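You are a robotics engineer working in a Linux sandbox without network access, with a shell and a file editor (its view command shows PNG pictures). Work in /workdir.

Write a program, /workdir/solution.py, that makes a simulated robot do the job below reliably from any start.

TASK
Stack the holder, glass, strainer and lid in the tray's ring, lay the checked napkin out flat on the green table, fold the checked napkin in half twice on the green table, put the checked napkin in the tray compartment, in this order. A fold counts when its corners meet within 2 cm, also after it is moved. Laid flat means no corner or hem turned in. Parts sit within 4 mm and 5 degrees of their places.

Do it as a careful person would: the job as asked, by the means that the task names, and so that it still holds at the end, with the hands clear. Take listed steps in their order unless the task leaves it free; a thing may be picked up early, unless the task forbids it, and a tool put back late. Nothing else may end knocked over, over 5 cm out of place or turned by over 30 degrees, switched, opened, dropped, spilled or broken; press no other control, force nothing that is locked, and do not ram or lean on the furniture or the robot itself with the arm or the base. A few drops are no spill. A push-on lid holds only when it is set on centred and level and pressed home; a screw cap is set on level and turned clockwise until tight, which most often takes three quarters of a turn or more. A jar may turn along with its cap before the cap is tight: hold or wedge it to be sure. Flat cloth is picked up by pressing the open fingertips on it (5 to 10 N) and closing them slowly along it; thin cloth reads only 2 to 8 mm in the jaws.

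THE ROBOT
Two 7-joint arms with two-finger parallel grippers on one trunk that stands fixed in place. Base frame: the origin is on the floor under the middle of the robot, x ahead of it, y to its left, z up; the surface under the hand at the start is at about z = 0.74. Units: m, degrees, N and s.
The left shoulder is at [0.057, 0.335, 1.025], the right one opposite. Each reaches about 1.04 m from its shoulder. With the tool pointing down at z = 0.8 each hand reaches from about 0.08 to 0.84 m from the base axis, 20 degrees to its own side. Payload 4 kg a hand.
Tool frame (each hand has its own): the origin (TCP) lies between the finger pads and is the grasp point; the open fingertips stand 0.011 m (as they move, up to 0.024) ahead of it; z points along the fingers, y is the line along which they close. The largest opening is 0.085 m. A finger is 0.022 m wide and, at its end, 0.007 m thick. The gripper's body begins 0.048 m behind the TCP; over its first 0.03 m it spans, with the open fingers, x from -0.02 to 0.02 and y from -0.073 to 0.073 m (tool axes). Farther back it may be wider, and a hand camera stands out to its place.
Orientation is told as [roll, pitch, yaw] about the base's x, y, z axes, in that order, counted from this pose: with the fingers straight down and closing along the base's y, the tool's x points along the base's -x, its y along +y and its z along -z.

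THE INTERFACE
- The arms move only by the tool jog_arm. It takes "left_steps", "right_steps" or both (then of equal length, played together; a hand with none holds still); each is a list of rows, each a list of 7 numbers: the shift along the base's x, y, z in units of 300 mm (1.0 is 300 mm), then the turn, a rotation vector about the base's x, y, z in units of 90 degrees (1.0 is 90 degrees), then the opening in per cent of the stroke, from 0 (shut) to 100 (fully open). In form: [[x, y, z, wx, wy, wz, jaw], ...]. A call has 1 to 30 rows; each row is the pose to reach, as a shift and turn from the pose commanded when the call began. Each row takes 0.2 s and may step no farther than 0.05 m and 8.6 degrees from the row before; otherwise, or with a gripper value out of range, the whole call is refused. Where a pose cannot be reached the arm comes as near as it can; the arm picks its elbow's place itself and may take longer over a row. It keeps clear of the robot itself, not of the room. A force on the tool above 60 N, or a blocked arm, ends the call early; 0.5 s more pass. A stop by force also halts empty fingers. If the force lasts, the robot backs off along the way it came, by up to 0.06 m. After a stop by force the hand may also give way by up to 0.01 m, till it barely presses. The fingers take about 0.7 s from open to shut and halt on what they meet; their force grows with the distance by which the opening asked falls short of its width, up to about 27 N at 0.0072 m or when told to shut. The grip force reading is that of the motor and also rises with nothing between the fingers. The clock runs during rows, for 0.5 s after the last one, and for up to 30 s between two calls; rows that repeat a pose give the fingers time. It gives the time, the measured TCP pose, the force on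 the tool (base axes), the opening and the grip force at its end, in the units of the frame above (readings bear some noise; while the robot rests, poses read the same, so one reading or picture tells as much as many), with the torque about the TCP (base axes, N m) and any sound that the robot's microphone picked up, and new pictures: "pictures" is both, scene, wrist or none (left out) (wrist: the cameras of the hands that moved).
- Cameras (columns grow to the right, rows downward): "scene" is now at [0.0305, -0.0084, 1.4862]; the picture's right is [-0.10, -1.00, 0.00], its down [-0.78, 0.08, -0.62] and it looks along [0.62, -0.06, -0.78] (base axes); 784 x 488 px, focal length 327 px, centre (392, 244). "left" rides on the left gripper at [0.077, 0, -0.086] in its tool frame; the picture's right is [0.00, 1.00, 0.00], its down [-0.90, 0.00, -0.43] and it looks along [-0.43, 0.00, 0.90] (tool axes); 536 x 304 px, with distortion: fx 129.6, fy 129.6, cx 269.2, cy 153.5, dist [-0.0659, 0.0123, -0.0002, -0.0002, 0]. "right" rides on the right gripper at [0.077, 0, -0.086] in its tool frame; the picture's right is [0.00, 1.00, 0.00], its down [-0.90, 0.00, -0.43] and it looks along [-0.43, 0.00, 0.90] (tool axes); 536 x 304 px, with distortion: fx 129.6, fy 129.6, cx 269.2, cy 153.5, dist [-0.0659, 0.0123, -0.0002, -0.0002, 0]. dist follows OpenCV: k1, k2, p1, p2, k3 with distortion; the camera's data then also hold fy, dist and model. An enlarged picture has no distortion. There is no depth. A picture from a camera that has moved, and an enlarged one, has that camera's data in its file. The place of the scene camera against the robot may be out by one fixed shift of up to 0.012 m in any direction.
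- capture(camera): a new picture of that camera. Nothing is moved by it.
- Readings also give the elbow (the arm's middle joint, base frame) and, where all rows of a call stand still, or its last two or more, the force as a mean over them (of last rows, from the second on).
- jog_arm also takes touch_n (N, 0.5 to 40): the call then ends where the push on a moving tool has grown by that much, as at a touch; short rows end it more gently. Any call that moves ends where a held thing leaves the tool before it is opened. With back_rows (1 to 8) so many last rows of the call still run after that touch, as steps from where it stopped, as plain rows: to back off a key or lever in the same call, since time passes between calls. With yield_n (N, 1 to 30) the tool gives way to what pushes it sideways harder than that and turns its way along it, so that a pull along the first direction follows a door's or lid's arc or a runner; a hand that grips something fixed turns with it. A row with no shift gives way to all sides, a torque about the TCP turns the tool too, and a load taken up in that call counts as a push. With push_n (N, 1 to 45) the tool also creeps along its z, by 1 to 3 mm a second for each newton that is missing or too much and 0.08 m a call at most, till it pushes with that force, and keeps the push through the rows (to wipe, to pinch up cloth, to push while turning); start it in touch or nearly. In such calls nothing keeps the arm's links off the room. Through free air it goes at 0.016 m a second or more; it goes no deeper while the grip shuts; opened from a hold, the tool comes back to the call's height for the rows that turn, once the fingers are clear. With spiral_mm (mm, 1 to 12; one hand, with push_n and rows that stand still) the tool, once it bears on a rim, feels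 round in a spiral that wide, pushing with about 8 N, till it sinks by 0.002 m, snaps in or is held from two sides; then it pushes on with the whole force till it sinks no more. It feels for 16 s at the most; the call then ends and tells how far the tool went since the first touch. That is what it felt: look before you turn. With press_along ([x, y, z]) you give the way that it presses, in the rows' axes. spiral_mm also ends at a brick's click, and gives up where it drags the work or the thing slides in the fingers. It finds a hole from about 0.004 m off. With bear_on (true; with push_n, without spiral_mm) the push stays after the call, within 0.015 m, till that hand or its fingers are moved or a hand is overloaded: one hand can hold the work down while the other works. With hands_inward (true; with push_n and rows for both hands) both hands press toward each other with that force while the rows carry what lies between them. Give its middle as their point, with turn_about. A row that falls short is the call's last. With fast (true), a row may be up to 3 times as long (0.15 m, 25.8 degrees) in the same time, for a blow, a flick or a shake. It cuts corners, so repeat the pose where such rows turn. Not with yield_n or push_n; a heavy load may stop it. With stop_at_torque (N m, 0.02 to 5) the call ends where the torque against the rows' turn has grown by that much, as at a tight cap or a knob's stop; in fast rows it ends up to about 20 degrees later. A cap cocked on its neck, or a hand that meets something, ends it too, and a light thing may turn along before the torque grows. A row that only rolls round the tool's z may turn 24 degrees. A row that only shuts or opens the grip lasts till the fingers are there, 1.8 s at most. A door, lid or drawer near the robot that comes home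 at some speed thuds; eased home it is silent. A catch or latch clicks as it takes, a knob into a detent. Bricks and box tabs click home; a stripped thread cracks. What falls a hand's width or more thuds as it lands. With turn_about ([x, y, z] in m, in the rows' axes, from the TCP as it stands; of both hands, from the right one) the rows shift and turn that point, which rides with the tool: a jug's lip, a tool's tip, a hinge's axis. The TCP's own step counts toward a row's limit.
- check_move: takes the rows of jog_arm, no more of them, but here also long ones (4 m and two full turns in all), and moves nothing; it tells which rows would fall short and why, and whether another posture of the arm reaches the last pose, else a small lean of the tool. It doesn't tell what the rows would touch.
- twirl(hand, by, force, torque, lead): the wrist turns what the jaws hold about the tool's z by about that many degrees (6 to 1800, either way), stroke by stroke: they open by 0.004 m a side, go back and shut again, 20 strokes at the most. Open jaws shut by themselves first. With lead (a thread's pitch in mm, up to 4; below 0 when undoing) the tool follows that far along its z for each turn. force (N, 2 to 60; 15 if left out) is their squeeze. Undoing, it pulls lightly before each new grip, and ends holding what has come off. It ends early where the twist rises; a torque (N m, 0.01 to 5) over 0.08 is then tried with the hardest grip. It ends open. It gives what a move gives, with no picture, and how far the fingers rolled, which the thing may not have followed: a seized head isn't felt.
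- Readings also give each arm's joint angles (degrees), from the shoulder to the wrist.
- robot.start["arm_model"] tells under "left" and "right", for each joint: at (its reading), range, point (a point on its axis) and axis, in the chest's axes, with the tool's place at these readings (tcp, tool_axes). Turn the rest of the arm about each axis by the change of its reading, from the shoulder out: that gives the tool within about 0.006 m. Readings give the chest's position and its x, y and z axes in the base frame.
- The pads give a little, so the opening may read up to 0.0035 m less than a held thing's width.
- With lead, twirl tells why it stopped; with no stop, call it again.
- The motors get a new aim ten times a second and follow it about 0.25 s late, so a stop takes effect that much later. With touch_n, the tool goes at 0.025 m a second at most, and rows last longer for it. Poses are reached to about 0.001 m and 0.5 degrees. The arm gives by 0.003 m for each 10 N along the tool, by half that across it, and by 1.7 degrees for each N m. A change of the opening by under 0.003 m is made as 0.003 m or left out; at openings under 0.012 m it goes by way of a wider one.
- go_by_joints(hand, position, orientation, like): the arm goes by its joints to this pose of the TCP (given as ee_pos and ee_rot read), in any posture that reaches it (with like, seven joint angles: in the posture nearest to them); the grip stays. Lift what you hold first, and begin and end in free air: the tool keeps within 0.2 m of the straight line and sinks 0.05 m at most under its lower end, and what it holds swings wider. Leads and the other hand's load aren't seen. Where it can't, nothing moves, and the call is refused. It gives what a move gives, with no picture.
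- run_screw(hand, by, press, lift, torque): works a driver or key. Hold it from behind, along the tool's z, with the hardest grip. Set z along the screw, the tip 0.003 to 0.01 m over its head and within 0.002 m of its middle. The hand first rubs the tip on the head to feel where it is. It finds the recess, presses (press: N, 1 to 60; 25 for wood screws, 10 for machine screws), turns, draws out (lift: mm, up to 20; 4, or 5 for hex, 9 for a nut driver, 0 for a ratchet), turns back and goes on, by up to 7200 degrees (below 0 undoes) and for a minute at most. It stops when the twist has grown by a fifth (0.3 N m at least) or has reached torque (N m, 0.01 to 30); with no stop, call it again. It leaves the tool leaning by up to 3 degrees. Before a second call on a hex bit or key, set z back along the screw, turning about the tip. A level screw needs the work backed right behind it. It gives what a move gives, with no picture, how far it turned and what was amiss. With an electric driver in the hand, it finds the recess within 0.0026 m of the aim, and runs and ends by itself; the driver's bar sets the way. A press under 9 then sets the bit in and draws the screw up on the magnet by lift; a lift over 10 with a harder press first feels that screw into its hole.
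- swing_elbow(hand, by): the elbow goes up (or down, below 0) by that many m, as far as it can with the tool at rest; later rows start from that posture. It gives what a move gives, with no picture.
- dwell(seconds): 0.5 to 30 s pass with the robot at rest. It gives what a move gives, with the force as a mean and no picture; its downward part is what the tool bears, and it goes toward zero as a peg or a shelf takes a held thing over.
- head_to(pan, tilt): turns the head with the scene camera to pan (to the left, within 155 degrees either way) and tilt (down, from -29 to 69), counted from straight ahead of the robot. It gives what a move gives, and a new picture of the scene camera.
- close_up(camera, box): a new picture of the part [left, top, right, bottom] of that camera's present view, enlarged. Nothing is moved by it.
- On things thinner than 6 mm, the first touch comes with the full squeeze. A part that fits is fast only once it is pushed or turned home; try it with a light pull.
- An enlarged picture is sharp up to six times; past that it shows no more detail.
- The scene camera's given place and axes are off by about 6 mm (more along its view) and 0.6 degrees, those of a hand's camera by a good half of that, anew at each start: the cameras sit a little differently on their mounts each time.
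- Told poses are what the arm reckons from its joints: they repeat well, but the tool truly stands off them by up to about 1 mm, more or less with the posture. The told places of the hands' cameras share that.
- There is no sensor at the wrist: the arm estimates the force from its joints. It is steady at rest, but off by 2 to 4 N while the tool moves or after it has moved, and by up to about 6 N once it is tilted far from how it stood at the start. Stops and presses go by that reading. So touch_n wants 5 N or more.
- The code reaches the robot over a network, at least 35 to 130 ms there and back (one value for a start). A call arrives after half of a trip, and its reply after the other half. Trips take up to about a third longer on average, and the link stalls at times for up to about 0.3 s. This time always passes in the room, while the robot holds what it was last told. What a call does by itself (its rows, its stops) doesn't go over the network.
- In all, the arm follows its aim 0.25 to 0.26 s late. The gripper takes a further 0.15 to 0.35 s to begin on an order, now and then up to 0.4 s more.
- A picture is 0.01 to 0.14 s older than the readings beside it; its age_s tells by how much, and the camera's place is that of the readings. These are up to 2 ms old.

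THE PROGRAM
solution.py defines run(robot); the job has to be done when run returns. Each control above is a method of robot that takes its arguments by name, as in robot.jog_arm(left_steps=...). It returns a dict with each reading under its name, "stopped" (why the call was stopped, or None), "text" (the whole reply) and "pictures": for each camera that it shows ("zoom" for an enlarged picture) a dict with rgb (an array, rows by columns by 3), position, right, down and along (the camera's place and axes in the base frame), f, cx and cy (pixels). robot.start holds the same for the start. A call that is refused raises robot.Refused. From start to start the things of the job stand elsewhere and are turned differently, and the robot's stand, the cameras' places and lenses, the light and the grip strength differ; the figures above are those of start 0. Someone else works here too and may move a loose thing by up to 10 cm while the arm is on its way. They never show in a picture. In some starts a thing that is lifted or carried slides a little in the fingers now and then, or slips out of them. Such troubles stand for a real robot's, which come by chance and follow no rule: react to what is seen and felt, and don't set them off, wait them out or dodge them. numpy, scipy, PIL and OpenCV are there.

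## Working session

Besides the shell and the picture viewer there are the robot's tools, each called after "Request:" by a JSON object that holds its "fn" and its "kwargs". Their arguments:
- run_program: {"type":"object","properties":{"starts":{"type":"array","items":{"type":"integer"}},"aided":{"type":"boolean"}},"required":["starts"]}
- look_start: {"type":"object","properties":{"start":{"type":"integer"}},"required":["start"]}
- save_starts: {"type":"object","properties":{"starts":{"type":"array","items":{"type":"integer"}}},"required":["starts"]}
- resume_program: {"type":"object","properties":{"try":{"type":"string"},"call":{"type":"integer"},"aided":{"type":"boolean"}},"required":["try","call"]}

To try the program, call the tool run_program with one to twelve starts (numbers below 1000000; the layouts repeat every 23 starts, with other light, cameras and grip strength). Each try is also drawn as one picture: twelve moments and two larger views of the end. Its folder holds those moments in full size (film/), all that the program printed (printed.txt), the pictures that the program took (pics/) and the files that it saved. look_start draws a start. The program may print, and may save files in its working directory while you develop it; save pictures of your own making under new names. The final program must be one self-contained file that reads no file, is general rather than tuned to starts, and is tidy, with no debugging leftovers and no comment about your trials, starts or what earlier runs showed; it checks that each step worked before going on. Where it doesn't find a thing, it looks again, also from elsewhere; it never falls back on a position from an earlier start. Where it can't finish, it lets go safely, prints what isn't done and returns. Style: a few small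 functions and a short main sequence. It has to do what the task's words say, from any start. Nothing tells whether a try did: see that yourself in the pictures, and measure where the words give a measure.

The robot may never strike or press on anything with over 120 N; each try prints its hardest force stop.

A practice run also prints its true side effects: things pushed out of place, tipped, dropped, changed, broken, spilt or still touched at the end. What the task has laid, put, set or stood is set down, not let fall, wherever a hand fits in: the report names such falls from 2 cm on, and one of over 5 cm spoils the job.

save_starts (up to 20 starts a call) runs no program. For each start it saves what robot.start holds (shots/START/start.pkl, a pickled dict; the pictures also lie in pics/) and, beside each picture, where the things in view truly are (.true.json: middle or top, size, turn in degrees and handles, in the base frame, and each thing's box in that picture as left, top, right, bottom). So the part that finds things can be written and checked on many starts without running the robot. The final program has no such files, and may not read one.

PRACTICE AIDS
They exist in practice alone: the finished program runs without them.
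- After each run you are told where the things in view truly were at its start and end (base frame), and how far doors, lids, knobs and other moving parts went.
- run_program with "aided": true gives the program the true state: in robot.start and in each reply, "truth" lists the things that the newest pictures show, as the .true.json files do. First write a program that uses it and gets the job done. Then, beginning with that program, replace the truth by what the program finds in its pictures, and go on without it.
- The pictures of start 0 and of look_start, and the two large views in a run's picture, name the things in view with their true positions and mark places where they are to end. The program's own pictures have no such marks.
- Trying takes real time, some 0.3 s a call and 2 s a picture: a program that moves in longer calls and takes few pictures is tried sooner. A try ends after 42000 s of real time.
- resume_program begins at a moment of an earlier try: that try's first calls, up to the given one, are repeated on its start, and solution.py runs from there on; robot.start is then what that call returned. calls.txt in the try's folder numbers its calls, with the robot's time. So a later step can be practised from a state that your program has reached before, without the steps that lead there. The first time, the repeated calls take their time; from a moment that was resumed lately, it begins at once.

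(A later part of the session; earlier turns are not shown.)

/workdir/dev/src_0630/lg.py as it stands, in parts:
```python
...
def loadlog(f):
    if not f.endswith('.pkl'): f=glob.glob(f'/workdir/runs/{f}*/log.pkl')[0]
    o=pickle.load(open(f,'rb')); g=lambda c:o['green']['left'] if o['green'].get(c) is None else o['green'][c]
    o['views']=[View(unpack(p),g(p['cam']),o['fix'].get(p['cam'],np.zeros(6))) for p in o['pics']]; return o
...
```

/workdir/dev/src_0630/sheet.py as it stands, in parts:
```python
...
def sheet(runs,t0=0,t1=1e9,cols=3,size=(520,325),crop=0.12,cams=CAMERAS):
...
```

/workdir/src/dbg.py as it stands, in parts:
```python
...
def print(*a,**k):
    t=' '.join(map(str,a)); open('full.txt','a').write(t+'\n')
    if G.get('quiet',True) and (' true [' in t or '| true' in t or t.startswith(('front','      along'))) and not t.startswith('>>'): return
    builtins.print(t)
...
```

```bash
cd /workdir/src; cat napkin.py; cat dbg.py; cat xe.py; cat xc.py; cat sheet.py; cat lg.py
```

```text
# ---------------------------------------------------------------- seeing the napkin

SIDE = 0.314
CHECK = 0.0291
CLOTH = TABLE + 0.001


class Napkin:
    """The napkin's outline, with its corners in the order near left, near right, far right, far left.

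    Places on the cloth are counted in checks, with whole numbers on the red stripes.
    """

    def __init__(self, view, outline):
        self.view, self.outline = view, outline
        self.share = cv2.contourArea(np.float32(outline[:, :2])) / SIDE ** 2
        hull = outline[cv2.convexHull(np.float32(outline[:, :2]), returnPoints=False)[:, 0]]
        quads = [widest_quad(hull, start) for start in range(0, 90, 15)]
        corners = max(quads, key=lambda quad: cv2.contourArea(np.float32(quad[:, :2])))
        self.centre = corners.mean(0)
        diagonals = np.array([towards(135 + 90 * k) for k in range(4)])
        self.corners = max((np.roll(corners, k, 0) for k in range(4)),
                           key=lambda c: (unit(c - self.centre) * diagonals).sum() - 8 * max(0, 0.24 - norm(c[1] - c[2])))

    def span(self, point, way):
        """Where the line through point along way enters and leaves the cloth."""
        near = self.outline[np.abs((self.outline - point) @ leftward(way)) < 0.012]
        along = (near - point) @ way
        middle = (along.min() + along.max()) / 2
        return point + way * np.median(along[along < middle]), point + way * np.median(along[along >= middle])

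    def ruler(self, k):
        """Points along the side from corner k, and the count of checks at each."""
        a, b = self.corners[k], self.corners[(k + 1) % 4]
        way, t = unit(b - a), np.arange(0, norm(b - a), 0.001)
        points = a + t[:, None] * way
        red = stripes(self.view, points, leftward(way))
        wave = (red - red.mean()) * np.exp(-2j * np.pi * t / CHECK) * np.clip(np.minimum(t, t[-1] - t) / 0.008, 0, 1)
        return points, t / CHECK + np.unwrap(np.angle(gaussian_filter1d(wave, 20, mode="constant"))) / (2 * np.pi)

    def middle_mark(self, k):
        """Where between two stripes the middle of this side and of the opposite one falls."""
        marks = [sign * self.ruler(side)[1][[0, -1]].mean() for sign, side in ((1, k), (-1, (k + 2) % 4))]
        return np.angle(np.exp(2j * np.pi * np.array(marks)).sum()) / (2 * np.pi)

    def halfway(self, k, mark):
        """The point near the middle of the side from corner k where the checks show this mark."""
        points, checks = self.ruler(k)
        return points[np.abs(checks - mark - np.round(checks[[0, -1]].mean() - mark)).argmin()]

    def sharpness(self, k):
        """How far corner k stands out from the hems beside it; a corner that is turned in is blunt."""
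        near = self.outline[np.abs(norm(self.outline - self.corners[k]) - 0.014) < 0.002] - self.corners[k]
        inward = unit(inset(self.corners, k, 1) - self.corners[k])
        sides = [near[near @ leftward(inward) * sign > 0] @ inward for sign in (1, -1)]
        return np.mean([side.mean() if len(side) else 0 for side in sides])

    def flat(self):
        """Whether the whole area, all the checks along each hem and four sharp corners show."""
        return self.share > 0.955 and all(np.ptp(self.ruler(k)[1]) > 10.4 and self.sharpness(k) > 0.0072 for k in range(4))

    def still_in(self, view):
        """Whether a newer view shows no table where the cloth was."""
        inside = self.outline + 0.007 * unit(self.centre - self.outline)
        return np.mean(redness(view.sample(view.project(inside))) < 0.1) < 0.07


def inset(corners, k, depth):
    return corners[k] + depth * (unit(corners[(k + 1) % 4] - corners[k]) + unit(corners[k - 1] - corners[k]))


def widest_quad(hull, start):
    """Four points of the hull, anticlockwise, that enclose as much as any near them."""
    quad = np.array([hull[(hull @ towards(start + 90 * k)).argmax()] for k in range(4)])
    for k in list(range(4)) * 3:
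        quad[k] = hull[(hull @ leftward(quad[k - 1] - quad[(k + 1) % 4])).argmax()]
    return quad


def spot_napkin(view, z=CLOTH):
    """The patch of red checks, if all of it is in view."""
    red = redness(view.image)
    cloth = cv2.morphologyEx(np.uint8((red > 0.17) & (blueness(view.image) > -0.14)), cv2.MORPH_OPEN, np.ones((5, 5)))
    checks = np.uint8((red > 0.75) & (cloth > 0))
    count, labels = cv2.connectedComponents(cloth)
    votes = np.bincount(labels[checks > 0], minlength=count)
    if votes.max() < 150:
        return None
    patch = np.uint8(labels == votes.argmax())
    pixels = max(cv2.findContours(patch, cv2.RETR_EXTERNAL, cv2.CHAIN_APPROX_NONE)[0], key=len)[:, 0]
    outline = view.onto(pixels, z)
    unchecked = cv2.distanceTransform(1 - checks, cv2.DIST_L2, 3)[patch > 0].max() / view.scale(outline[0])
    if pixels.min() < 2 or (pixels.max(0) > np.array(patch.shape[::-1]) - 3).any() or unchecked > 0.05:
        return None
    return Napkin(view, outline)


def stripes(view, points, aside):
    """How red the cloth is beside each point, over the width of one check."""
    band = points[:, None] + np.arange(0.01, 0.01 + CHECK, 0.002)[:, None] * aside
    return np.nan_to_num(redness(view.sample(view.project(band)))).mean(1)


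def way_to_mark(view, point, way, aside, mark):
    """How far it is along way from point to the nearest place where the checks show this mark."""
    t = np.arange(-1, 1, 0.02)
    wave = stripes(view, point + CHECK * t[:, None] * way, aside) * (1 + np.cos(np.pi * t))
    return CHECK * np.angle((wave * np.exp(2j * np.pi * (t + mark))).sum()) / (2 * np.pi)


def cloth_edge(view, point, inward):
    """Where the cloth begins on the line through point; None if that is not near."""
    t = np.arange(-0.016, 0.0161, 0.0005)
    band = point + t[:, None, None] * inward + np.linspace(-0.018, 0.018, 13)[:, None] * leftward(inward)
    red = redness(view.sample(view.project(band)))
    table = np.median(red[:4])
    covered = (red > table + 0.13).mean(1)
    if not abs(table) < 0.12 or covered[:4].mean() > 0.2 or covered[-4:].mean() < 0.8:
        return None
    return point + inward * (t[-1] - 0.0005 * covered.sum())


def table_front(view, tray):
    """The x of the table's near edge to the right of the tray."""
    grid = plan_grid(0.002, TABLE, (0.15, tray[1] - 0.5), (tray[0], tray[1] - 0.15))
    green = np.abs(redness(view.sample(view.project(grid)))) < 0.12
    solid = cv2.erode(np.uint8(green), np.ones((9, 1)), anchor=(0, 0)).mean(1) > 0.3
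    return grid[solid.argmax(), 0, 0]


import pickle, time, traceback
def truth(r): return {t['name']:t for t in r.get('truth',[])}
def show(a,h,tag=''):
    l=a.state; print(f"{l['time_s']} {tag} {h} p={l[h+'_ee_pos']} r={l[h+'_ee_rot']} F={l[h+'_force']} w={l[h+'_gripper_width']} g={l[h+'_gripper_force']}")
def pack(pic):
    d={k:v for k,v in pic.items() if k!='rgb'}; d['png']=cv2.imencode('.png',pic['rgb'])[1]; return d
np.set_printoptions(precision=4,suppress=True,linewidth=170)
NAMES={'holder':'glass holder','glass':'tea glass','strainer':'tea strainer','lid':'strainer lid','ring':'tea tray'}
LOG={'pics':[],'notes':[]}; TRUTH={}; G={}
def now(): return G['arms'].state['time_s']
def spy(robot):
    orig=robot.close_up
    class R:
        def __getattr__(s,k): return getattr(robot,k)
        def close_up(s,**kw):
            r=orig(**kw); d=pack(r['pictures']['zoom']); d.update(cam=kw['camera'],box=kw['box'],truth=truth(r),t=now()); LOG['pics'].append(d); TRUTH.update(truth(r)); return r
        def jog_arm(s,**kw):
            r=robot.jog_arm(**kw)
            if r['stopped'] and 'touch_n' not in kw: print(r['time_s'],'  STOP',r['stopped'][:160])
            for x in r['text'].split('\n'):
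                if 'reach' in x or 'sound' in x.lower() or 'left the' in x: print(r['time_s'],'  !',x[:160])
            return r
        def go_by_joints(s,**kw): print(now(),'  BY JOINTS',kw['hand']); return robot.go_by_joints(**kw)
    TRUTH.update(truth(robot.start)); LOG['truth0']=dict(TRUTH); LOG['start']={k:pack(v) for k,v in robot.start['pictures'].items()}
    return R()
def hook(owner,name,after=None,before=None):
    get,put=(owner.__getitem__,owner.__setitem__) if isinstance(owner,dict) else (lambda k:getattr(owner,k),lambda k,v:setattr(owner,k,v))
    f=get(name)
    def g(*a,**k):
        if before: before(*a,**k)
        r=f(*a,**k)
        if after:
            try: after(r,*a,**k)
            except Exception: traceback.print_exc()
        return r
    put(name,g)
def note(tag,part,ref=None):
    t=TRUTH.get(NAMES[part.shape.name])
    LOG['notes'].append(dict(tag=tag,name=part.shape.name,n=len(LOG['pics']),foot=part.foot,axis=part.axis,truth=t,pose=G['arms'].pose('left'),ref=ref))
    print(f"{now()} {tag} {part.shape.name} mid {part.middle} tilt {angle(part.axis,UP):.1f} sc {part.score:.2f}",'' if part.handle is None else 'h %.0f'%heading(part.handle),'' if ref is None else f'off {np.round((part.foot-ref)*1000,1)}','| true',t and (t.get('centre'),t.get('tilt'),t.get('yaw')))
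def dump():
    LOG.update(fix=G['eyes'].fix,green=G['eyes'].green)
    if 'f' in G: LOG.update(tray=G['f'].tray,marks=G['f'].marks)
    pickle.dump(LOG,open('log.pkl','wb'))
def corners():
    t=TRUTH.get('checked napkin')
    if not t: return None,''
    c=np.array(t['own_corners']); return c,f"true {c.tolist()} sides {np.round(norm(c-np.roll(c,-1,0))*1000)} diag {np.round(norm(c[:2]-c[2:])*1000)} top {t['top_z']} open {t['lies_open']}"
def seen(n,f):
    c,txt=corners(); LOG['notes'].append(dict(tag='look',name='napkin',n=len(LOG['pics']),corners=n.corners,truth=TRUTH.get('checked napkin')))
    e='' if c is None or n.share<0.53 else np.round([(q-c[norm(c-q).argmin()])[:2]*1000 for q in n.corners]).astype(int).tolist()
    print(f"{now()} look {txt}\n      seen {np.round(n.corners[:,:2],3).tolist() if c is None or n.share<0.53 else ''} share {n.share:.3f} err {e} checks {[round(float(np.ptp(n.ruler(k)[1])),2) for k in range(4)]} sharp {[round(float(n.sharpness(k))*1000,1) for k in range(4)]}")
def peek(f,tag):
    f.eyes.look('scene',f.middle+[0,0.05,0.04],0.25); c,txt=corners()
    LOG['notes'].append(dict(tag=tag,name='napkin',n=len(LOG['pics']),corners=None,truth=TRUTH.get('checked napkin'))); print(now(),tag,txt); return c
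def pinched(r,f,holds,*a,**k):
    A=f.arms; hs=list(holds); way=unit(holds['right'][0]-holds['left'][0]) if len(hs)==2 else towards(-90)
    print(now(),'pinch',r,[(A.width(h),A.state[h+'_gripper_force'],A.state[h+'_force'][2]) for h in hs],'drift',[round(float((f.tips(h)-holds[h][0])@leftward(way))*1000,1) for h in hs])
    c=peek(f,'pinched')
    if c is not None: print('      along',np.round((c-f.tips('left'))@leftward(way)*1000).tolist())
    if len(hs)==1: rel('scooped')
def rel(tag):
    c,_=corners()
    if c is None: return
    d=lambda a,b:np.round((c[a]-c[b])*1000).astype(int).tolist()
    print(f'>> {tag}: c3-c0 {d(3,0)} c2-c1 {d(2,1)} c1-c0 {d(1,0)} c2-c0 {d(2,0)} max {round(max(norm(a-b) for a in c for b in c)*1000)}')
def sighted(r,f,ends,mark,*a):
    print(now(),'sight',mark,'shift',None if r is None else [np.round((a-b)[:2]*1000,1).tolist() for a,b in zip(r,ends)],'ends',None if r is None else np.round(r,4)[:,:2].tolist())
    if r is not None and norm(r[0]-r[1])<0.2:
        v=G['view']; w=unit(r[0]-r[1]); hem=f.marks[0]-5.34
        s=[way_to_mark(v,r[1]+0.045*w,w,sg*leftward(w),hem+0.045/CHECK) for sg in (1,-1)]; print('      stagger',np.round(np.array(s)*1000,1))
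def swung(r,f,stations,**k):
    if k.get('pull') and len(stations)>1: peek(f,'hang'); rel('hang'); print('      grips',[(f.arms.width(h),f.arms.state[h+'_gripper_force']) for h in HANDS])
def watch(arms,tray):
    st=Sighting(Shape('s',[(34,0),(34,132)],[(1,1)],(1,1),[(0,1)]*3,clear=True),on_tray(tray,RING_PLACE),UP); rows=arms.rows
    def spied(paths,step,swing):
        r=rows(paths,step,swing)
        for h in r:
            g=min(st.gap(hand_points(p,a,j/100*STROKE)) for p,a,j in r[h])
            if g<0.028: print(f'{now()}   NEAR stack {h} {g:.3f}')
        return r
    arms.rows=spied
def hooks():
    g=globals()
    hook(Arms,'__init__',lambda r,a,*_:G.update(arms=a)); hook(Eyes,'__init__',lambda r,e,*_:G.update(eyes=e))
    hook(Eyes,'look',lambda r,*a:G.update(view=r))
    hook(g,'survey',lambda r,a,e:print(now(),'tray',r,{k:np.round(v*1000,1).tolist() for k,v in e.fix.items()},(TRUTH.get('tea tray') or {}).get('centre')))
    hook(g,'fit_tray',lambda r,v,k=None:G.setdefault('trays',[]).append(r and np.round(r[0]*[1000,1000,1],1).tolist()))
    hook(Stacker,'build',lambda r,s:print('trays',G['trays']))
    hook(g,'measure',lambda r,p,*a:note('measure',r,p.foot)); hook(g,'spot',lambda r,*a:note('spot',r))
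    hook(Stacker,'pick',lambda r,s,p,h,a:show(s.arms,'left',('picked' if r else 'MISSED')+(' top' if h is p.shape.hold else ' WAIST')))
    hook(Stacker,'lower',lambda r,s,p:show(s.arms,'left','lowered' if r else 'NOT HOME'))
    hook(Stacker,'seated',lambda r,s,sh,*a:print(now(),'seated',sh.name,r,'real',round(time.time()-G['t0'])))
    hook(Folder,'__init__',lambda r,f,a,e,t:(G.update(f=f),watch(a,t),print('front',f.front,'left',f.left)))
    hook(Folder,'look',seen); hook(Folder,'pinch',pinched); hook(Folder,'sight',sighted); hook(Folder,'swing',swung)
    hook(Folder,'press_on',lambda r,*a:r or print(now(),'MOVED'))
    for k in ('lay_flat','fold_once','fold_again','put_away'): hook(Folder,k,lambda r,f,k=k:(print(now(),'==',k,'done; real',round(time.time()-G['t0'])),k=='lay_flat' or rel(k)))
def resume(robot,run):
    import glob
    o=pickle.load(open(glob.glob(f'/workdir/runs/{run}*/log.pkl')[0],'rb'))
    st=dict(robot.dwell(seconds=0.5)); st['pictures']={c:robot.capture(camera=c)['pictures'][c] for c in CAMERAS}
    robot.start=st; arms=Arms(robot); eyes=Eyes(robot,arms); eyes.fix=o['fix']; eyes.green=o['green']
    return arms,eyes,o
job=run
def run(robot):
    G['t0']=time.time(); robot=spy(robot); hooks()
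    try: dev(robot)
    except Trouble as e: print('TROUBLE',e)
    finally: dump(); print('real',time.time()-G['t0'])
def dev(robot): job(robot)
def folder(robot,run,look=True):
    arms,eyes,o=resume(robot,run); sb=Folder.stand_back; Folder.stand_back=lambda s:None
    tf=table_front; globals()['table_front']=lambda v,t:round((t[0]-0.205)/0.025)*0.025-0.002
    f=Folder(arms,eyes,o['tray']); Folder.stand_back=sb; f.marks=o['marks']
    if look: f.look()
    return f

import builtins
def print(*a,**k):
    t=' '.join(map(str,a)); open('full.txt','a').write(t+'\n')
    if G.get('quiet',True) and (' true [' in t or '| true' in t or t.startswith(('front','      along'))) and not t.startswith('>>'): return
    builtins.print(t)
def variant():
    import glob
    done=''.join(open(p).read() for p in glob.glob('/workdir/runs/0[3-9]*/printed.txt')+glob.glob('/workdir/runs/[1-9]*/printed.txt'))
    for k,v in V.items():
        if f'VARIANT {k} ' not in done: print('VARIANT',k,v); return v
    raise Trouble('no variant left')
def stage(f,tag,wrist=False):
    peek(f,tag); c,_=corners(); L,R=f.tips('left'),f.tips('right'); w=unit(level(R-L)); n=leftward(w)
    d=lambda a,b:np.round(np.array([(c[a]-c[b])@w,(c[a]-c[b])@n,c[a][2]-c[b][2]])*1000).astype(int).tolist()
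    lean=[[round(float(np.degrees(np.arcsin(f.arms.pose(h)[1][:,2]@u)))) for u in (w,n)] for h in HANDS]
    print(f">> {tag}: c3-c0 {d(3,0)} c2-c1 {d(2,1)} back {np.round((L-c)@n*1000).astype(int).tolist()} z {np.round((c[:,2]-TABLE)*1000).astype(int).tolist()} lean {lean}")
    if wrist:
        for h in HANDS: f.eyes.look(h)
def lay(f,tag,end,way,sign,prof):
    ahead=sign*leftward(towards(way))
    S=[(end-b*ahead,h,way,-sign*r0,-sign*r1) for b,h,r0,r1 in prof]
    f.swing(S); stage(f,tag); f.swing([(end-0.08*ahead,0.11,way,*S[-2][3:]),S[0]])
def dev(robot):
    f=folder(robot,'067_start108',look=False); f.arms.jaw=dict(left=0,right=0); stage(f,'hang')
    middle, way = f.held_edge(); F=lambda:(norm(f.tips('left')-f.tips('right')).round(4),[f.arms.state[h+'_force'] for h in HANDS])
    print(F())
    for k in range(4):
        f.swing([(middle,HANG,way,0,0)],pull=0.0025); stage(f,f'pull{k}'); print(F())
    end = np.array([f.front + 0.03 + SIDE / 2, min(f.left - 0.09, -0.13), TABLE])
    f.swing([((middle + end - LANDING[0, 0] * towards(90)) / 2, HANG, way / 2, -20, -5)])
    hook(Folder,'let_go',before=lambda f,*a:stage(f,'laid'))
    f.lay_down(end, 0, towards(90), (-35, -10), (-45, -38)); f.look(); rel('fold1')
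    f.fold_again(); f.put_away()
def dev(robot):
    arms=Arms(robot); eyes=Eyes(robot,arms); st=Stacker(arms,eyes,survey(arms,eyes)); st.find_ring(); st.rise()
    f=Folder(arms,eyes,st.tray); f.lay_flat(); f.fold_once(); f.fold_again(); f.put_away()
exec(open('lg.py').read())
def sheet(runs,t0=0,t1=1e9,cols=3,size=(520,325),crop=0.12,cams=CAMERAS):
    ims=[]
    for r in runs:
        P=loadlog(r)['pics']; last=None
        for p in P:
            if t0<p['t']<t1 and p['cam'] in cams and (p['cam'],p['t'])!=last:
                im=unpack(p)['rgb']; h,w=im.shape[:2]; last=p['cam'],p['t']
                if p['cam']=='scene': im=im[int(h*crop):int(h*(1-crop)),int(w*crop):int(w*(1-crop))]
                im=cv2.resize(im,size,interpolation=cv2.INTER_AREA); cv2.putText(im,f"{r} {p['t']}",(5,18),0,0.6,(255,255,255),2); ims.append(im)
    mont(ims,cols,'/tmp/a.png',size); print(len(ims))
exec(''.join(open(f).read() for f in open('ALL').read().split()))
import sys,time,glob; from dd import *
np.set_printoptions(precision=4,suppress=True,linewidth=150)
def loadlog(f):
    if not f.endswith('.pkl'): f=glob.glob(f'/workdir/runs/{f}*/log.pkl')[0]
    o=pickle.load(open(f,'rb')); g=lambda c:o['green']['left'] if o['green'].get(c) is None else o['green'][c]
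    o['views']=[View(unpack(p),g(p['cam']),o['fix'].get(p['cam'],np.zeros(6))) for p in o['pics']]; return o
SH={s.name:s for s in PARTS}
def rgb(v): return (v.image*[100,120,100]).clip(0,255).astype(np.uint8).copy()
def draw(v,sh,foot,ax,n=400,half=0.06):
    c=foot+ax*sh.height/2; u=v.project(c); s=half*v.f/norm(c-v.position); k=n/(2*s)
    M=np.array([[k,0,n/2-k*u[0]],[0,k,n/2-k*u[1]]]); im=(cv2.warpAffine(v.image,M,(n,n),flags=cv2.INTER_CUBIC)*[100,120,100]).clip(0,255).astype(np.uint8).copy()
    d=v.position-foot; e=unit(d-(d@ax)*ax); P=sh.marks@np.array([e,np.cross(ax,e),ax,foot])
    e=np.degrees(np.arctan2(d@ax-sh.height/2,norm(d-(d@ax)*ax))); W=sh.weights(norm(c-v.position))[int((e+92)/4)]
    for u,w in zip(v.project(P)*k+M[:,2],W):
        if w>0.0003 and np.isfinite(u).all() and abs(u).max()<1e4: cv2.circle(im,tuple(map(int,u.round())),1,(255,0,255),-1)
    return im
```

```bash
cd /workdir; ls runs | tail -15; ls runs/071_start108; ls runs/071_start108/film
```

```text
062_start48
063_start115
063_start116
064_start115
064_start116
065_start119
065_start121
066_start119
066_start121
067_start108
067_start48
068_start108
069_start108
070_start108
071_start108
calls.txt
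film
film.png
full.txt
log.pkl
pics
printed.txt
solution.py
00_278s.png
01_282s.png
02_282s.png
03_297s.png
04_297s.png
05_318s.png
06_318s.png
07_339s.png
08_339s.png
09_358s.png
10_358s.png
11_363s.png
```

```bash
cd /workdir; ls runs | head -30 | tr '\n' ' '; ls dev; cat dev/e4.py | head -60; cat runs/008*/printed.txt | head -40 | cut -c1-260
```

```text
002_start1 004_start0 005_start3 006_start3 006_start5 007_start3 008_start3 009_start3 010_start3 011_start3 012_start3 013_start3 014_start3 015_start3 016_start3 017_start3 018_start3 019_start3 020_start3 021_start3 022_start3 023_start3 024_start23 024_start39 025_start26 026_start25 027_start25 028_start25 029_start25 030_start46 NOTES.md
e1.py
e10.py
e11.py
e12.py
e13.py
e14.py
e15.py
e16.py
e17.py
e18.py
e19.py
e2.py
e3.py
e4.py
e5.py
e6.py
e7.py
e8.py
e9.py
lib.py
mk.sh
mont.py
mont2.py
parts_0530.py
shots.py
src_0429
src_0630
def run(robot):
    b=Bot(robot); t0=time.time()
    c=np.array([[0.417, -0.037, 0.741], [0.401, -0.35, 0.741], [0.713, -0.36, 0.741], [0.72, -0.048, 0.741]]); C=c.mean(0)
    RL=ori(-225,18); RR=ori(-135,0)
    dl=unit([-1,-1,0]); dr=unit([-1,1,0])
    pl=c[3]+dl*0.034; pr=c[2]+dr*0.034
    b.go({'left':[([0.6,0.05,0.87],RL,42)],'right':[([0.6,-0.4,0.87],RR,42)]})
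    pinch2(b,{'left':(pl,RL,dl),'right':(pr,RR,dr)})
    wrist(b,'left','l0'); wrist(b,'right','r0')
    pl=pl+dl*.018; pr=pr+dr*.018
    el=c[0]+[0.024,-0.028,0]; er=c[1]+[0.024,0.028,0]
    def path(p,e,R,a,ts): return [tipat(p+(e-p)*t+[0,0,0.012+0.10*np.sin(np.pi*t)],Ry(-a*t)@R) for t in ts]
    b.go({'left':path(pl,el,RL,15,[0.03,0.15,0.3]),'right':path(pr,er,RR,15,[0.03,0.15,0.3])},step=0.035)
    nap(b,C,'a'); wrist(b,'left','l1'); wrist(b,'right','r1'); b.show('left'); b.show('right')
    ts=[.4,.5,.6,.7,.8,.9,.95,1]
    b.go({'left':path(pl,el,RL,15,ts),'right':path(pr,er,RR,15,ts)},step=0.04)
    nap(b,C,'b'); wrist(b,'left','l2'); wrist(b,'right','r2')
    b.go({h:[(None,None,15),(None,None,30),(None,None,30),(None,None,30),(b.pose(h)[0]+[-0.01,0,0.04],),(b.pose(h)[0]+[0,0.15 if h=='left' else -0.1,0.15],)] for h in SH})
    nap(b,C,'c')
    print('real',time.time()-t0,b.tm)
pinched t=30.2 left p=[0.6815, -0.0796, 0.7674] r=[0.1, 18.3, 134.8] F=[1.4, 0.4, 6.3] w=0.0016 g=43.7 q=[31.5, 63.2, 0.1, 56.1, -6.5, 43.2, 17.8]
pinched t=30.2 right p=[0.6792, -0.3241, 0.7656] r=[0.6, 0.1, -135.2] F=[-0.7, -0.8, 6.6] w=0.0012 g=43.6 q=[-3.6, 58.2, -9.2, 65.9, 9.9, 56.1, 38.1]
a corners [[0.415, -0.037, 0.741], [0.401, -0.349, 0.741], [0.6, -0.335, 0.811], [0.616, -0.077, 0.807]] sides [0.312, 0.211, 0.259, 0.215] {'centre': [0.541, -0.2, 0.762], 'top_z': 0.841, 'lies_open': 0.69}
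 t=32.6 left p=[0.6005, -0.0731, 0.8494] r=[-3.3, 20.7, 133.7] F=[-0.1, -0.5, 2.3] w=0.0016 g=43.9 q=[38.2, 46.2, 3.1, 78.1, -4.1, 34.8, 12.1]
 t=32.6 right p=[0.5965, -0.3215, 0.8531] r=[2.7, 3.1, -134.7] F=[-0.2, -0.6, -3.8] w=0.0012 g=44.4 q=[-6.1, 39.7, -11.1, 88.0, 9.2, 49.1, 37.2]
b corners [[0.393, -0.037, 0.741], [0.403, -0.349, 0.741], [0.434, -0.34, 0.743], [0.458, -0.059, 0.743]] sides [0.312, 0.032, 0.282, 0.069] {'centre': [0.468, -0.192, 0.744], 'top_z': 0.773, 'lies_open': 0.43}
c corners [[0.393, -0.038, 0.741], [0.404, -0.348, 0.741], [0.439, -0.348, 0.743], [0.47, -0.048, 0.743]] sides [0.31, 0.035, 0.302, 0.078] {'centre': [0.468, -0.193, 0.743], 'top_z': 0.757, 'lies_open': 0.44}
real 135.6948356628418 [(6, 2.5, 6.4), (6, 2.5, 12.1), (11, 2.7, 25.9), (5, 2.4, 23.1), (8, 2.5, 24.1), (10, 3.9, 26.5)]
```

```bash
cd /workdir; cat runs/071_start108/printed.txt | cut -c1-250; echo; cat runs/069_start108/printed.txt | cut -c1-250; echo; cat runs/070_start108/printed.txt | cut -c1-250
```

```text
>> hang: c3-c0 [4, 13, -2] c2-c1 [5, 0, 2] back [1, 10, 9, -12] z [38, 26, 28, 36] lean [[14, 0], [-12, 0]]
(np.float64(0.281), [[0.6, 1.7, 2.1], [-1.0, 1.1, -0.3]])
>> pull0: c3-c0 [4, 12, -1] c2-c1 [5, 1, 3] back [0, 9, 8, -12] z [40, 29, 32, 39] lean [[14, 0], [-12, 0]]
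(np.float64(0.2832), [[0.4, 1.3, 1.1], [0.5, 0.4, -0.9]])
>> pull1: c3-c0 [4, 12, -1] c2-c1 [4, 1, 3] back [0, 9, 8, -13] z [40, 28, 31, 39] lean [[14, 0], [-12, 0]]
(np.float64(0.2857), [[-1.0, 1.5, 0.0], [-0.7, 1.7, 0.9]])
>> pull2: c3-c0 [3, 10, -1] c2-c1 [6, 1, 7] back [-2, 8, 7, -12] z [40, 29, 36, 39] lean [[14, 0], [-12, 0]]
(np.float64(0.2889), [[-1.2, 0.4, 0.1], [-0.5, 1.3, 0.0]])
>> pull3: c3-c0 [3, 4, -1] c2-c1 [6, 3, 7] back [-8, 8, 5, -12] z [39, 29, 36, 38] lean [[14, 0], [-12, 0]]
(np.float64(0.2905), [[-0.5, -1.3, 0.4], [-0.8, 1.9, 0.6]])
>> laid: c3-c0 [7, -6, 1] c2-c1 [13, 24, 1] back [129, 136, 112, 135] z [1, 1, 2, 2] lean [[14, -44], [9, -29]]
>> fold1: c3-c0 [8, -5, 1] c2-c1 [14, 22, 1] c1-c0 [313, -7, 0] c2-c0 [327, 15, 1] max 327
306.2 sight -0.28220302681910026 shift [[-2.6, 1.0], [-1.1, -0.8]] ends [[0.5468, -0.0974], [0.5441, -0.2601]]
      stagger [9.5 9.1]
318.3 pinch True [(0.0024, 29.2, 6.4), (0.0056, 4.6, 3.6)] drift [0.8, 1.5]
>> hang: c3-c0 [-2, -3, 8] c2-c1 [-2, 37, -22] c1-c0 [21, 6, 2] c2-c0 [19, 43, -20] max 58
      grips [(0.0024, 28.8), (0.0024, 29.1)]
>> laid: c3-c0 [2, -5, 0] c2-c1 [-36, 20, -2] back [-131, -136, -156, -126] z [3, 4, 2, 3] lean [[14, 40], [-12, 41]]
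329.1   ! right hand out of reach, approached as far as the arm can: row 6 (row 6: joint 4 at its end (1 is at the shoulder); short by 0.022 m and 0.0 degrees)
334.1 == fold_again done; real 415
>> fold_again: c3-c0 [-5, -2, 0] c2-c1 [20, 35, -2] c1-c0 [5, 5, 1] c2-c0 [25, 40, -1] max 52
349.1 pinch True [(0.002, 28.5, 3.2)] drift [13.6]
>> scooped: c3-c0 [-5, -2, 0] c2-c1 [25, 35, -2] c1-c0 [1, 5, 1] c2-c0 [26, 40, -1] max 52
>> laid: c3-c0 [-4, -1, 0] c2-c1 [31, 38, -4] back [68, 64, 27, 69] z [10, 11, 7, 10] lean [[20, 0], [0, 0]]
TROUBLE the napkin does not lie folded in the compartment
real 592.560720205307

>> hang: c3-c0 [4, 13, -2] c2-c1 [5, 0, 2] back [1, 10, 9, -12] z [38, 26, 28, 36] w 0.002 0.002
>> s0: c3-c0 [5, 12, -6] c2-c1 [6, 2, 2] back [1, 17, 15, -11] z [41, 31, 33, 35] w 0.002 0.002
>> s1: c3-c0 [4, 4, -12] c2-c1 [8, -6, 7] back [-13, 1, 7, -17] z [46, 30, 37, 34] w 0.002 0.002
>> s2: c3-c0 [5, -5, -9] c2-c1 [11, 8, 2] back [-5, 18, 10, 0] z [10, 1, 3, 1] w 0.002 0.002
>> s3: c3-c0 [6, -3, 0] c2-c1 [17, 12, 0] back [37, 47, 35, 40] z [1, 1, 1, 1] w 0.002 0.002
>> s4: c3-c0 [5, 3, 0] c2-c1 [19, 12, 1] back [85, 87, 75, 82] z [1, 1, 2, 1] w 0.002 0.002
>> s5: c3-c0 [5, 0, 0] c2-c1 [14, 18, 1] back [118, 127, 109, 118] z [1, 1, 2, 1] w 0.002 0.002
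>> s6: c3-c0 [7, -3, 0] c2-c1 [13, 25, 1] back [134, 141, 116, 137] z [1, 1, 2, 1] w 0.002 0.002
>> s7: c3-c0 [8, -4, 0] c2-c1 [13, 26, 1] back [134, 141, 115, 138] z [1, 1, 2, 1] w 0.002 0.002
>> s8: c3-c0 [8, -3, 0] c2-c1 [13, 27, 1] back [133, 141, 114, 136] z [1, 1, 2, 1] w 0.002 0.002
>> end: c3-c0 [8, -2, 0] c2-c1 [14, 26, 1] c1-c0 [313, -9, 0] c2-c0 [327, 17, 1] max 327
real 284.63558864593506

>> hang: c3-c0 [4, 13, -2] c2-c1 [5, 0, 2] back [1, 10, 9, -12] z [38, 26, 28, 36] lean [[14, 0], [-12, 0]]
>> A near 25/12: c3-c0 [8, 23, -7] c2-c1 [15, 1, 0] back [-113, -143, -144, -136] z [8, 1, 1, 1] lean [[14, 24], [-12, 24]]
>> B near 42/20: c3-c0 [6, 7, -3] c2-c1 [9, -2, 0] back [-127, -143, -141, -134] z [7, 1, 1, 4] lean [[14, 41], [-10, 24]]
>> C side 40/25: c3-c0 [3, -4, 0] c2-c1 [8, 5, 1] back [130, 142, 137, 134] z [1, 1, 2, 1] lean [[14, -43], [9, -31]]
>> D side 25/30: c3-c0 [4, -5, 1] c2-c1 [11, 10, 1] back [124, 139, 129, 129] z [1, 1, 2, 2] lean [[14, -24], [4, -19]]
314.9   ! left hand out of reach, approached as far as the arm can: row 2 (row 2: the arm would meet the other arm; short by 0.013 m and 0.0 degrees)
>> E side 25/12: c3-c0 [5, -1, 0] c2-c1 [10, 8, 1] back [135, 143, 135, 136] z [1, 1, 2, 1] lean [[14, -24], [3, -19]]
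real 458.99092507362366
```

```bash
cd /workdir; ls runs/008_start3 runs/008_start3/pics; cat dev/mont.py
```

```text
runs/008_start3:
a.png
b.png
c.png
calls.txt
film.png
l0.png
l1.png
l2.png
printed.txt
r0.png
r1.png
r2.png
solution.py
import sys,cv2,numpy as np
out=sys.argv[1]; cols=int(sys.argv[2]); fs=sys.argv[3:]
ims=[cv2.imread(f) for f in fs]
h=max(i.shape[0] for i in ims); w=max(i.shape[1] for i in ims)
P=[]
for f,i in zip(fs,ims):
    p=np.zeros((h,w,3),np.uint8); p[:i.shape[0],:i.shape[1]]=i
    cv2.putText(p,f.split('/')[-1],(3,14),0,.5,(0,255,255),1); P.append(p)
while len(P)%cols: P.append(P[0]*0)
cv2.imwrite(out,np.vstack([np.hstack(P[i:i+cols]) for i in range(0,len(P),cols)]))ls: cannot access 'runs/008_start3/pics': No such file or directory
```

```bash
cd /workdir/runs/008_start3; python3 - <<EOF
import cv2,numpy as np
ims=[cv2.resize(cv2.imread(f),(520,390),interpolation=cv2.INTER_AREA) for f in 'a.png b.png c.png l1.png l2.png r2.png'.split()]
cv2.imwrite('/tmp/a.png',np.vstack([np.hstack(ims[:3]),np.hstack(ims[3:])]))
EOF
```

```text
(no output)
```

View /tmp/a.png

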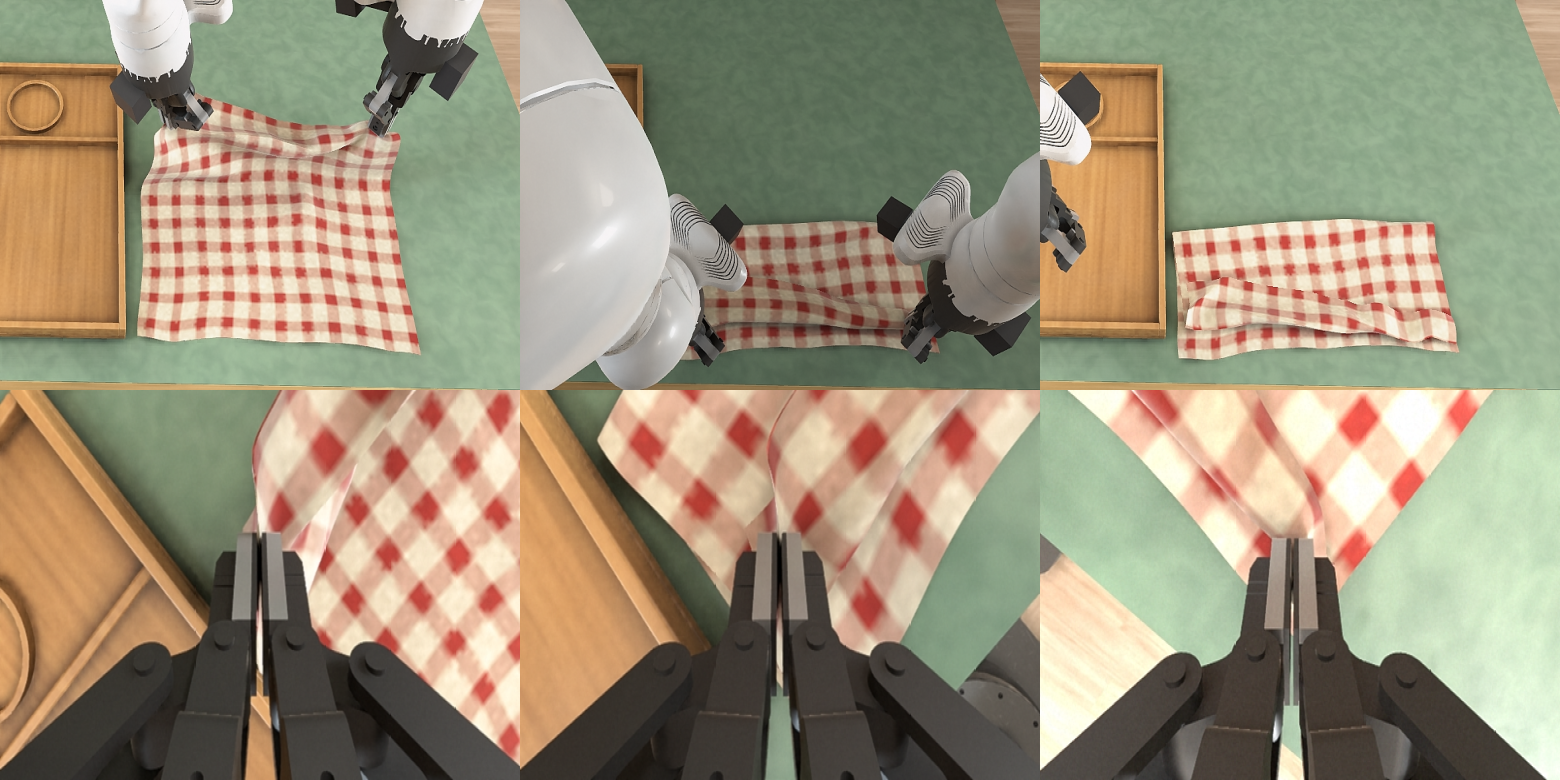

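```bash
cd /workdir/src; python3 - <<EOF
exec(open('sheet.py').read())
for r in ('069','071'):
    o=loadlog(r); print([(p['cam'],p['t']) for p in o['pics']])
sheet(['069'],cols=3,size=(520,400),crop=0.15)
EOF
```

```text
[('scene', 281.5), ('scene', 281.5), ('scene', 284.9), ('scene', 287.0), ('left', 287.0), ('right', 287.0), ('scene', 288.5), ('scene', 290.4), ('scene', 292.3), ('left', 292.3), ('right', 292.3), ('scene', 294.4), ('scene', 296.3), ('left', 296.3), ('right', 296.3), ('scene', 298.1), ('scene', 299.6), ('scene', 306.1)]
[('scene', 281.5), ('scene', 281.5), ('scene', 283.2), ('scene', 284.2), ('scene', 285.9), ('scene', 287.1), ('scene', 293.4), ('scene', 301.5), ('left', 306.2), ('right', 306.2), ('scene', 307.4), ('scene', 318.3), ('scene', 321.0), ('scene', 327.0), ('scene', 334.1), ('left', 342.0), ('scene', 343.1), ('scene', 349.1), ('scene', 355.8), ('scene', 362.7)]
17
```

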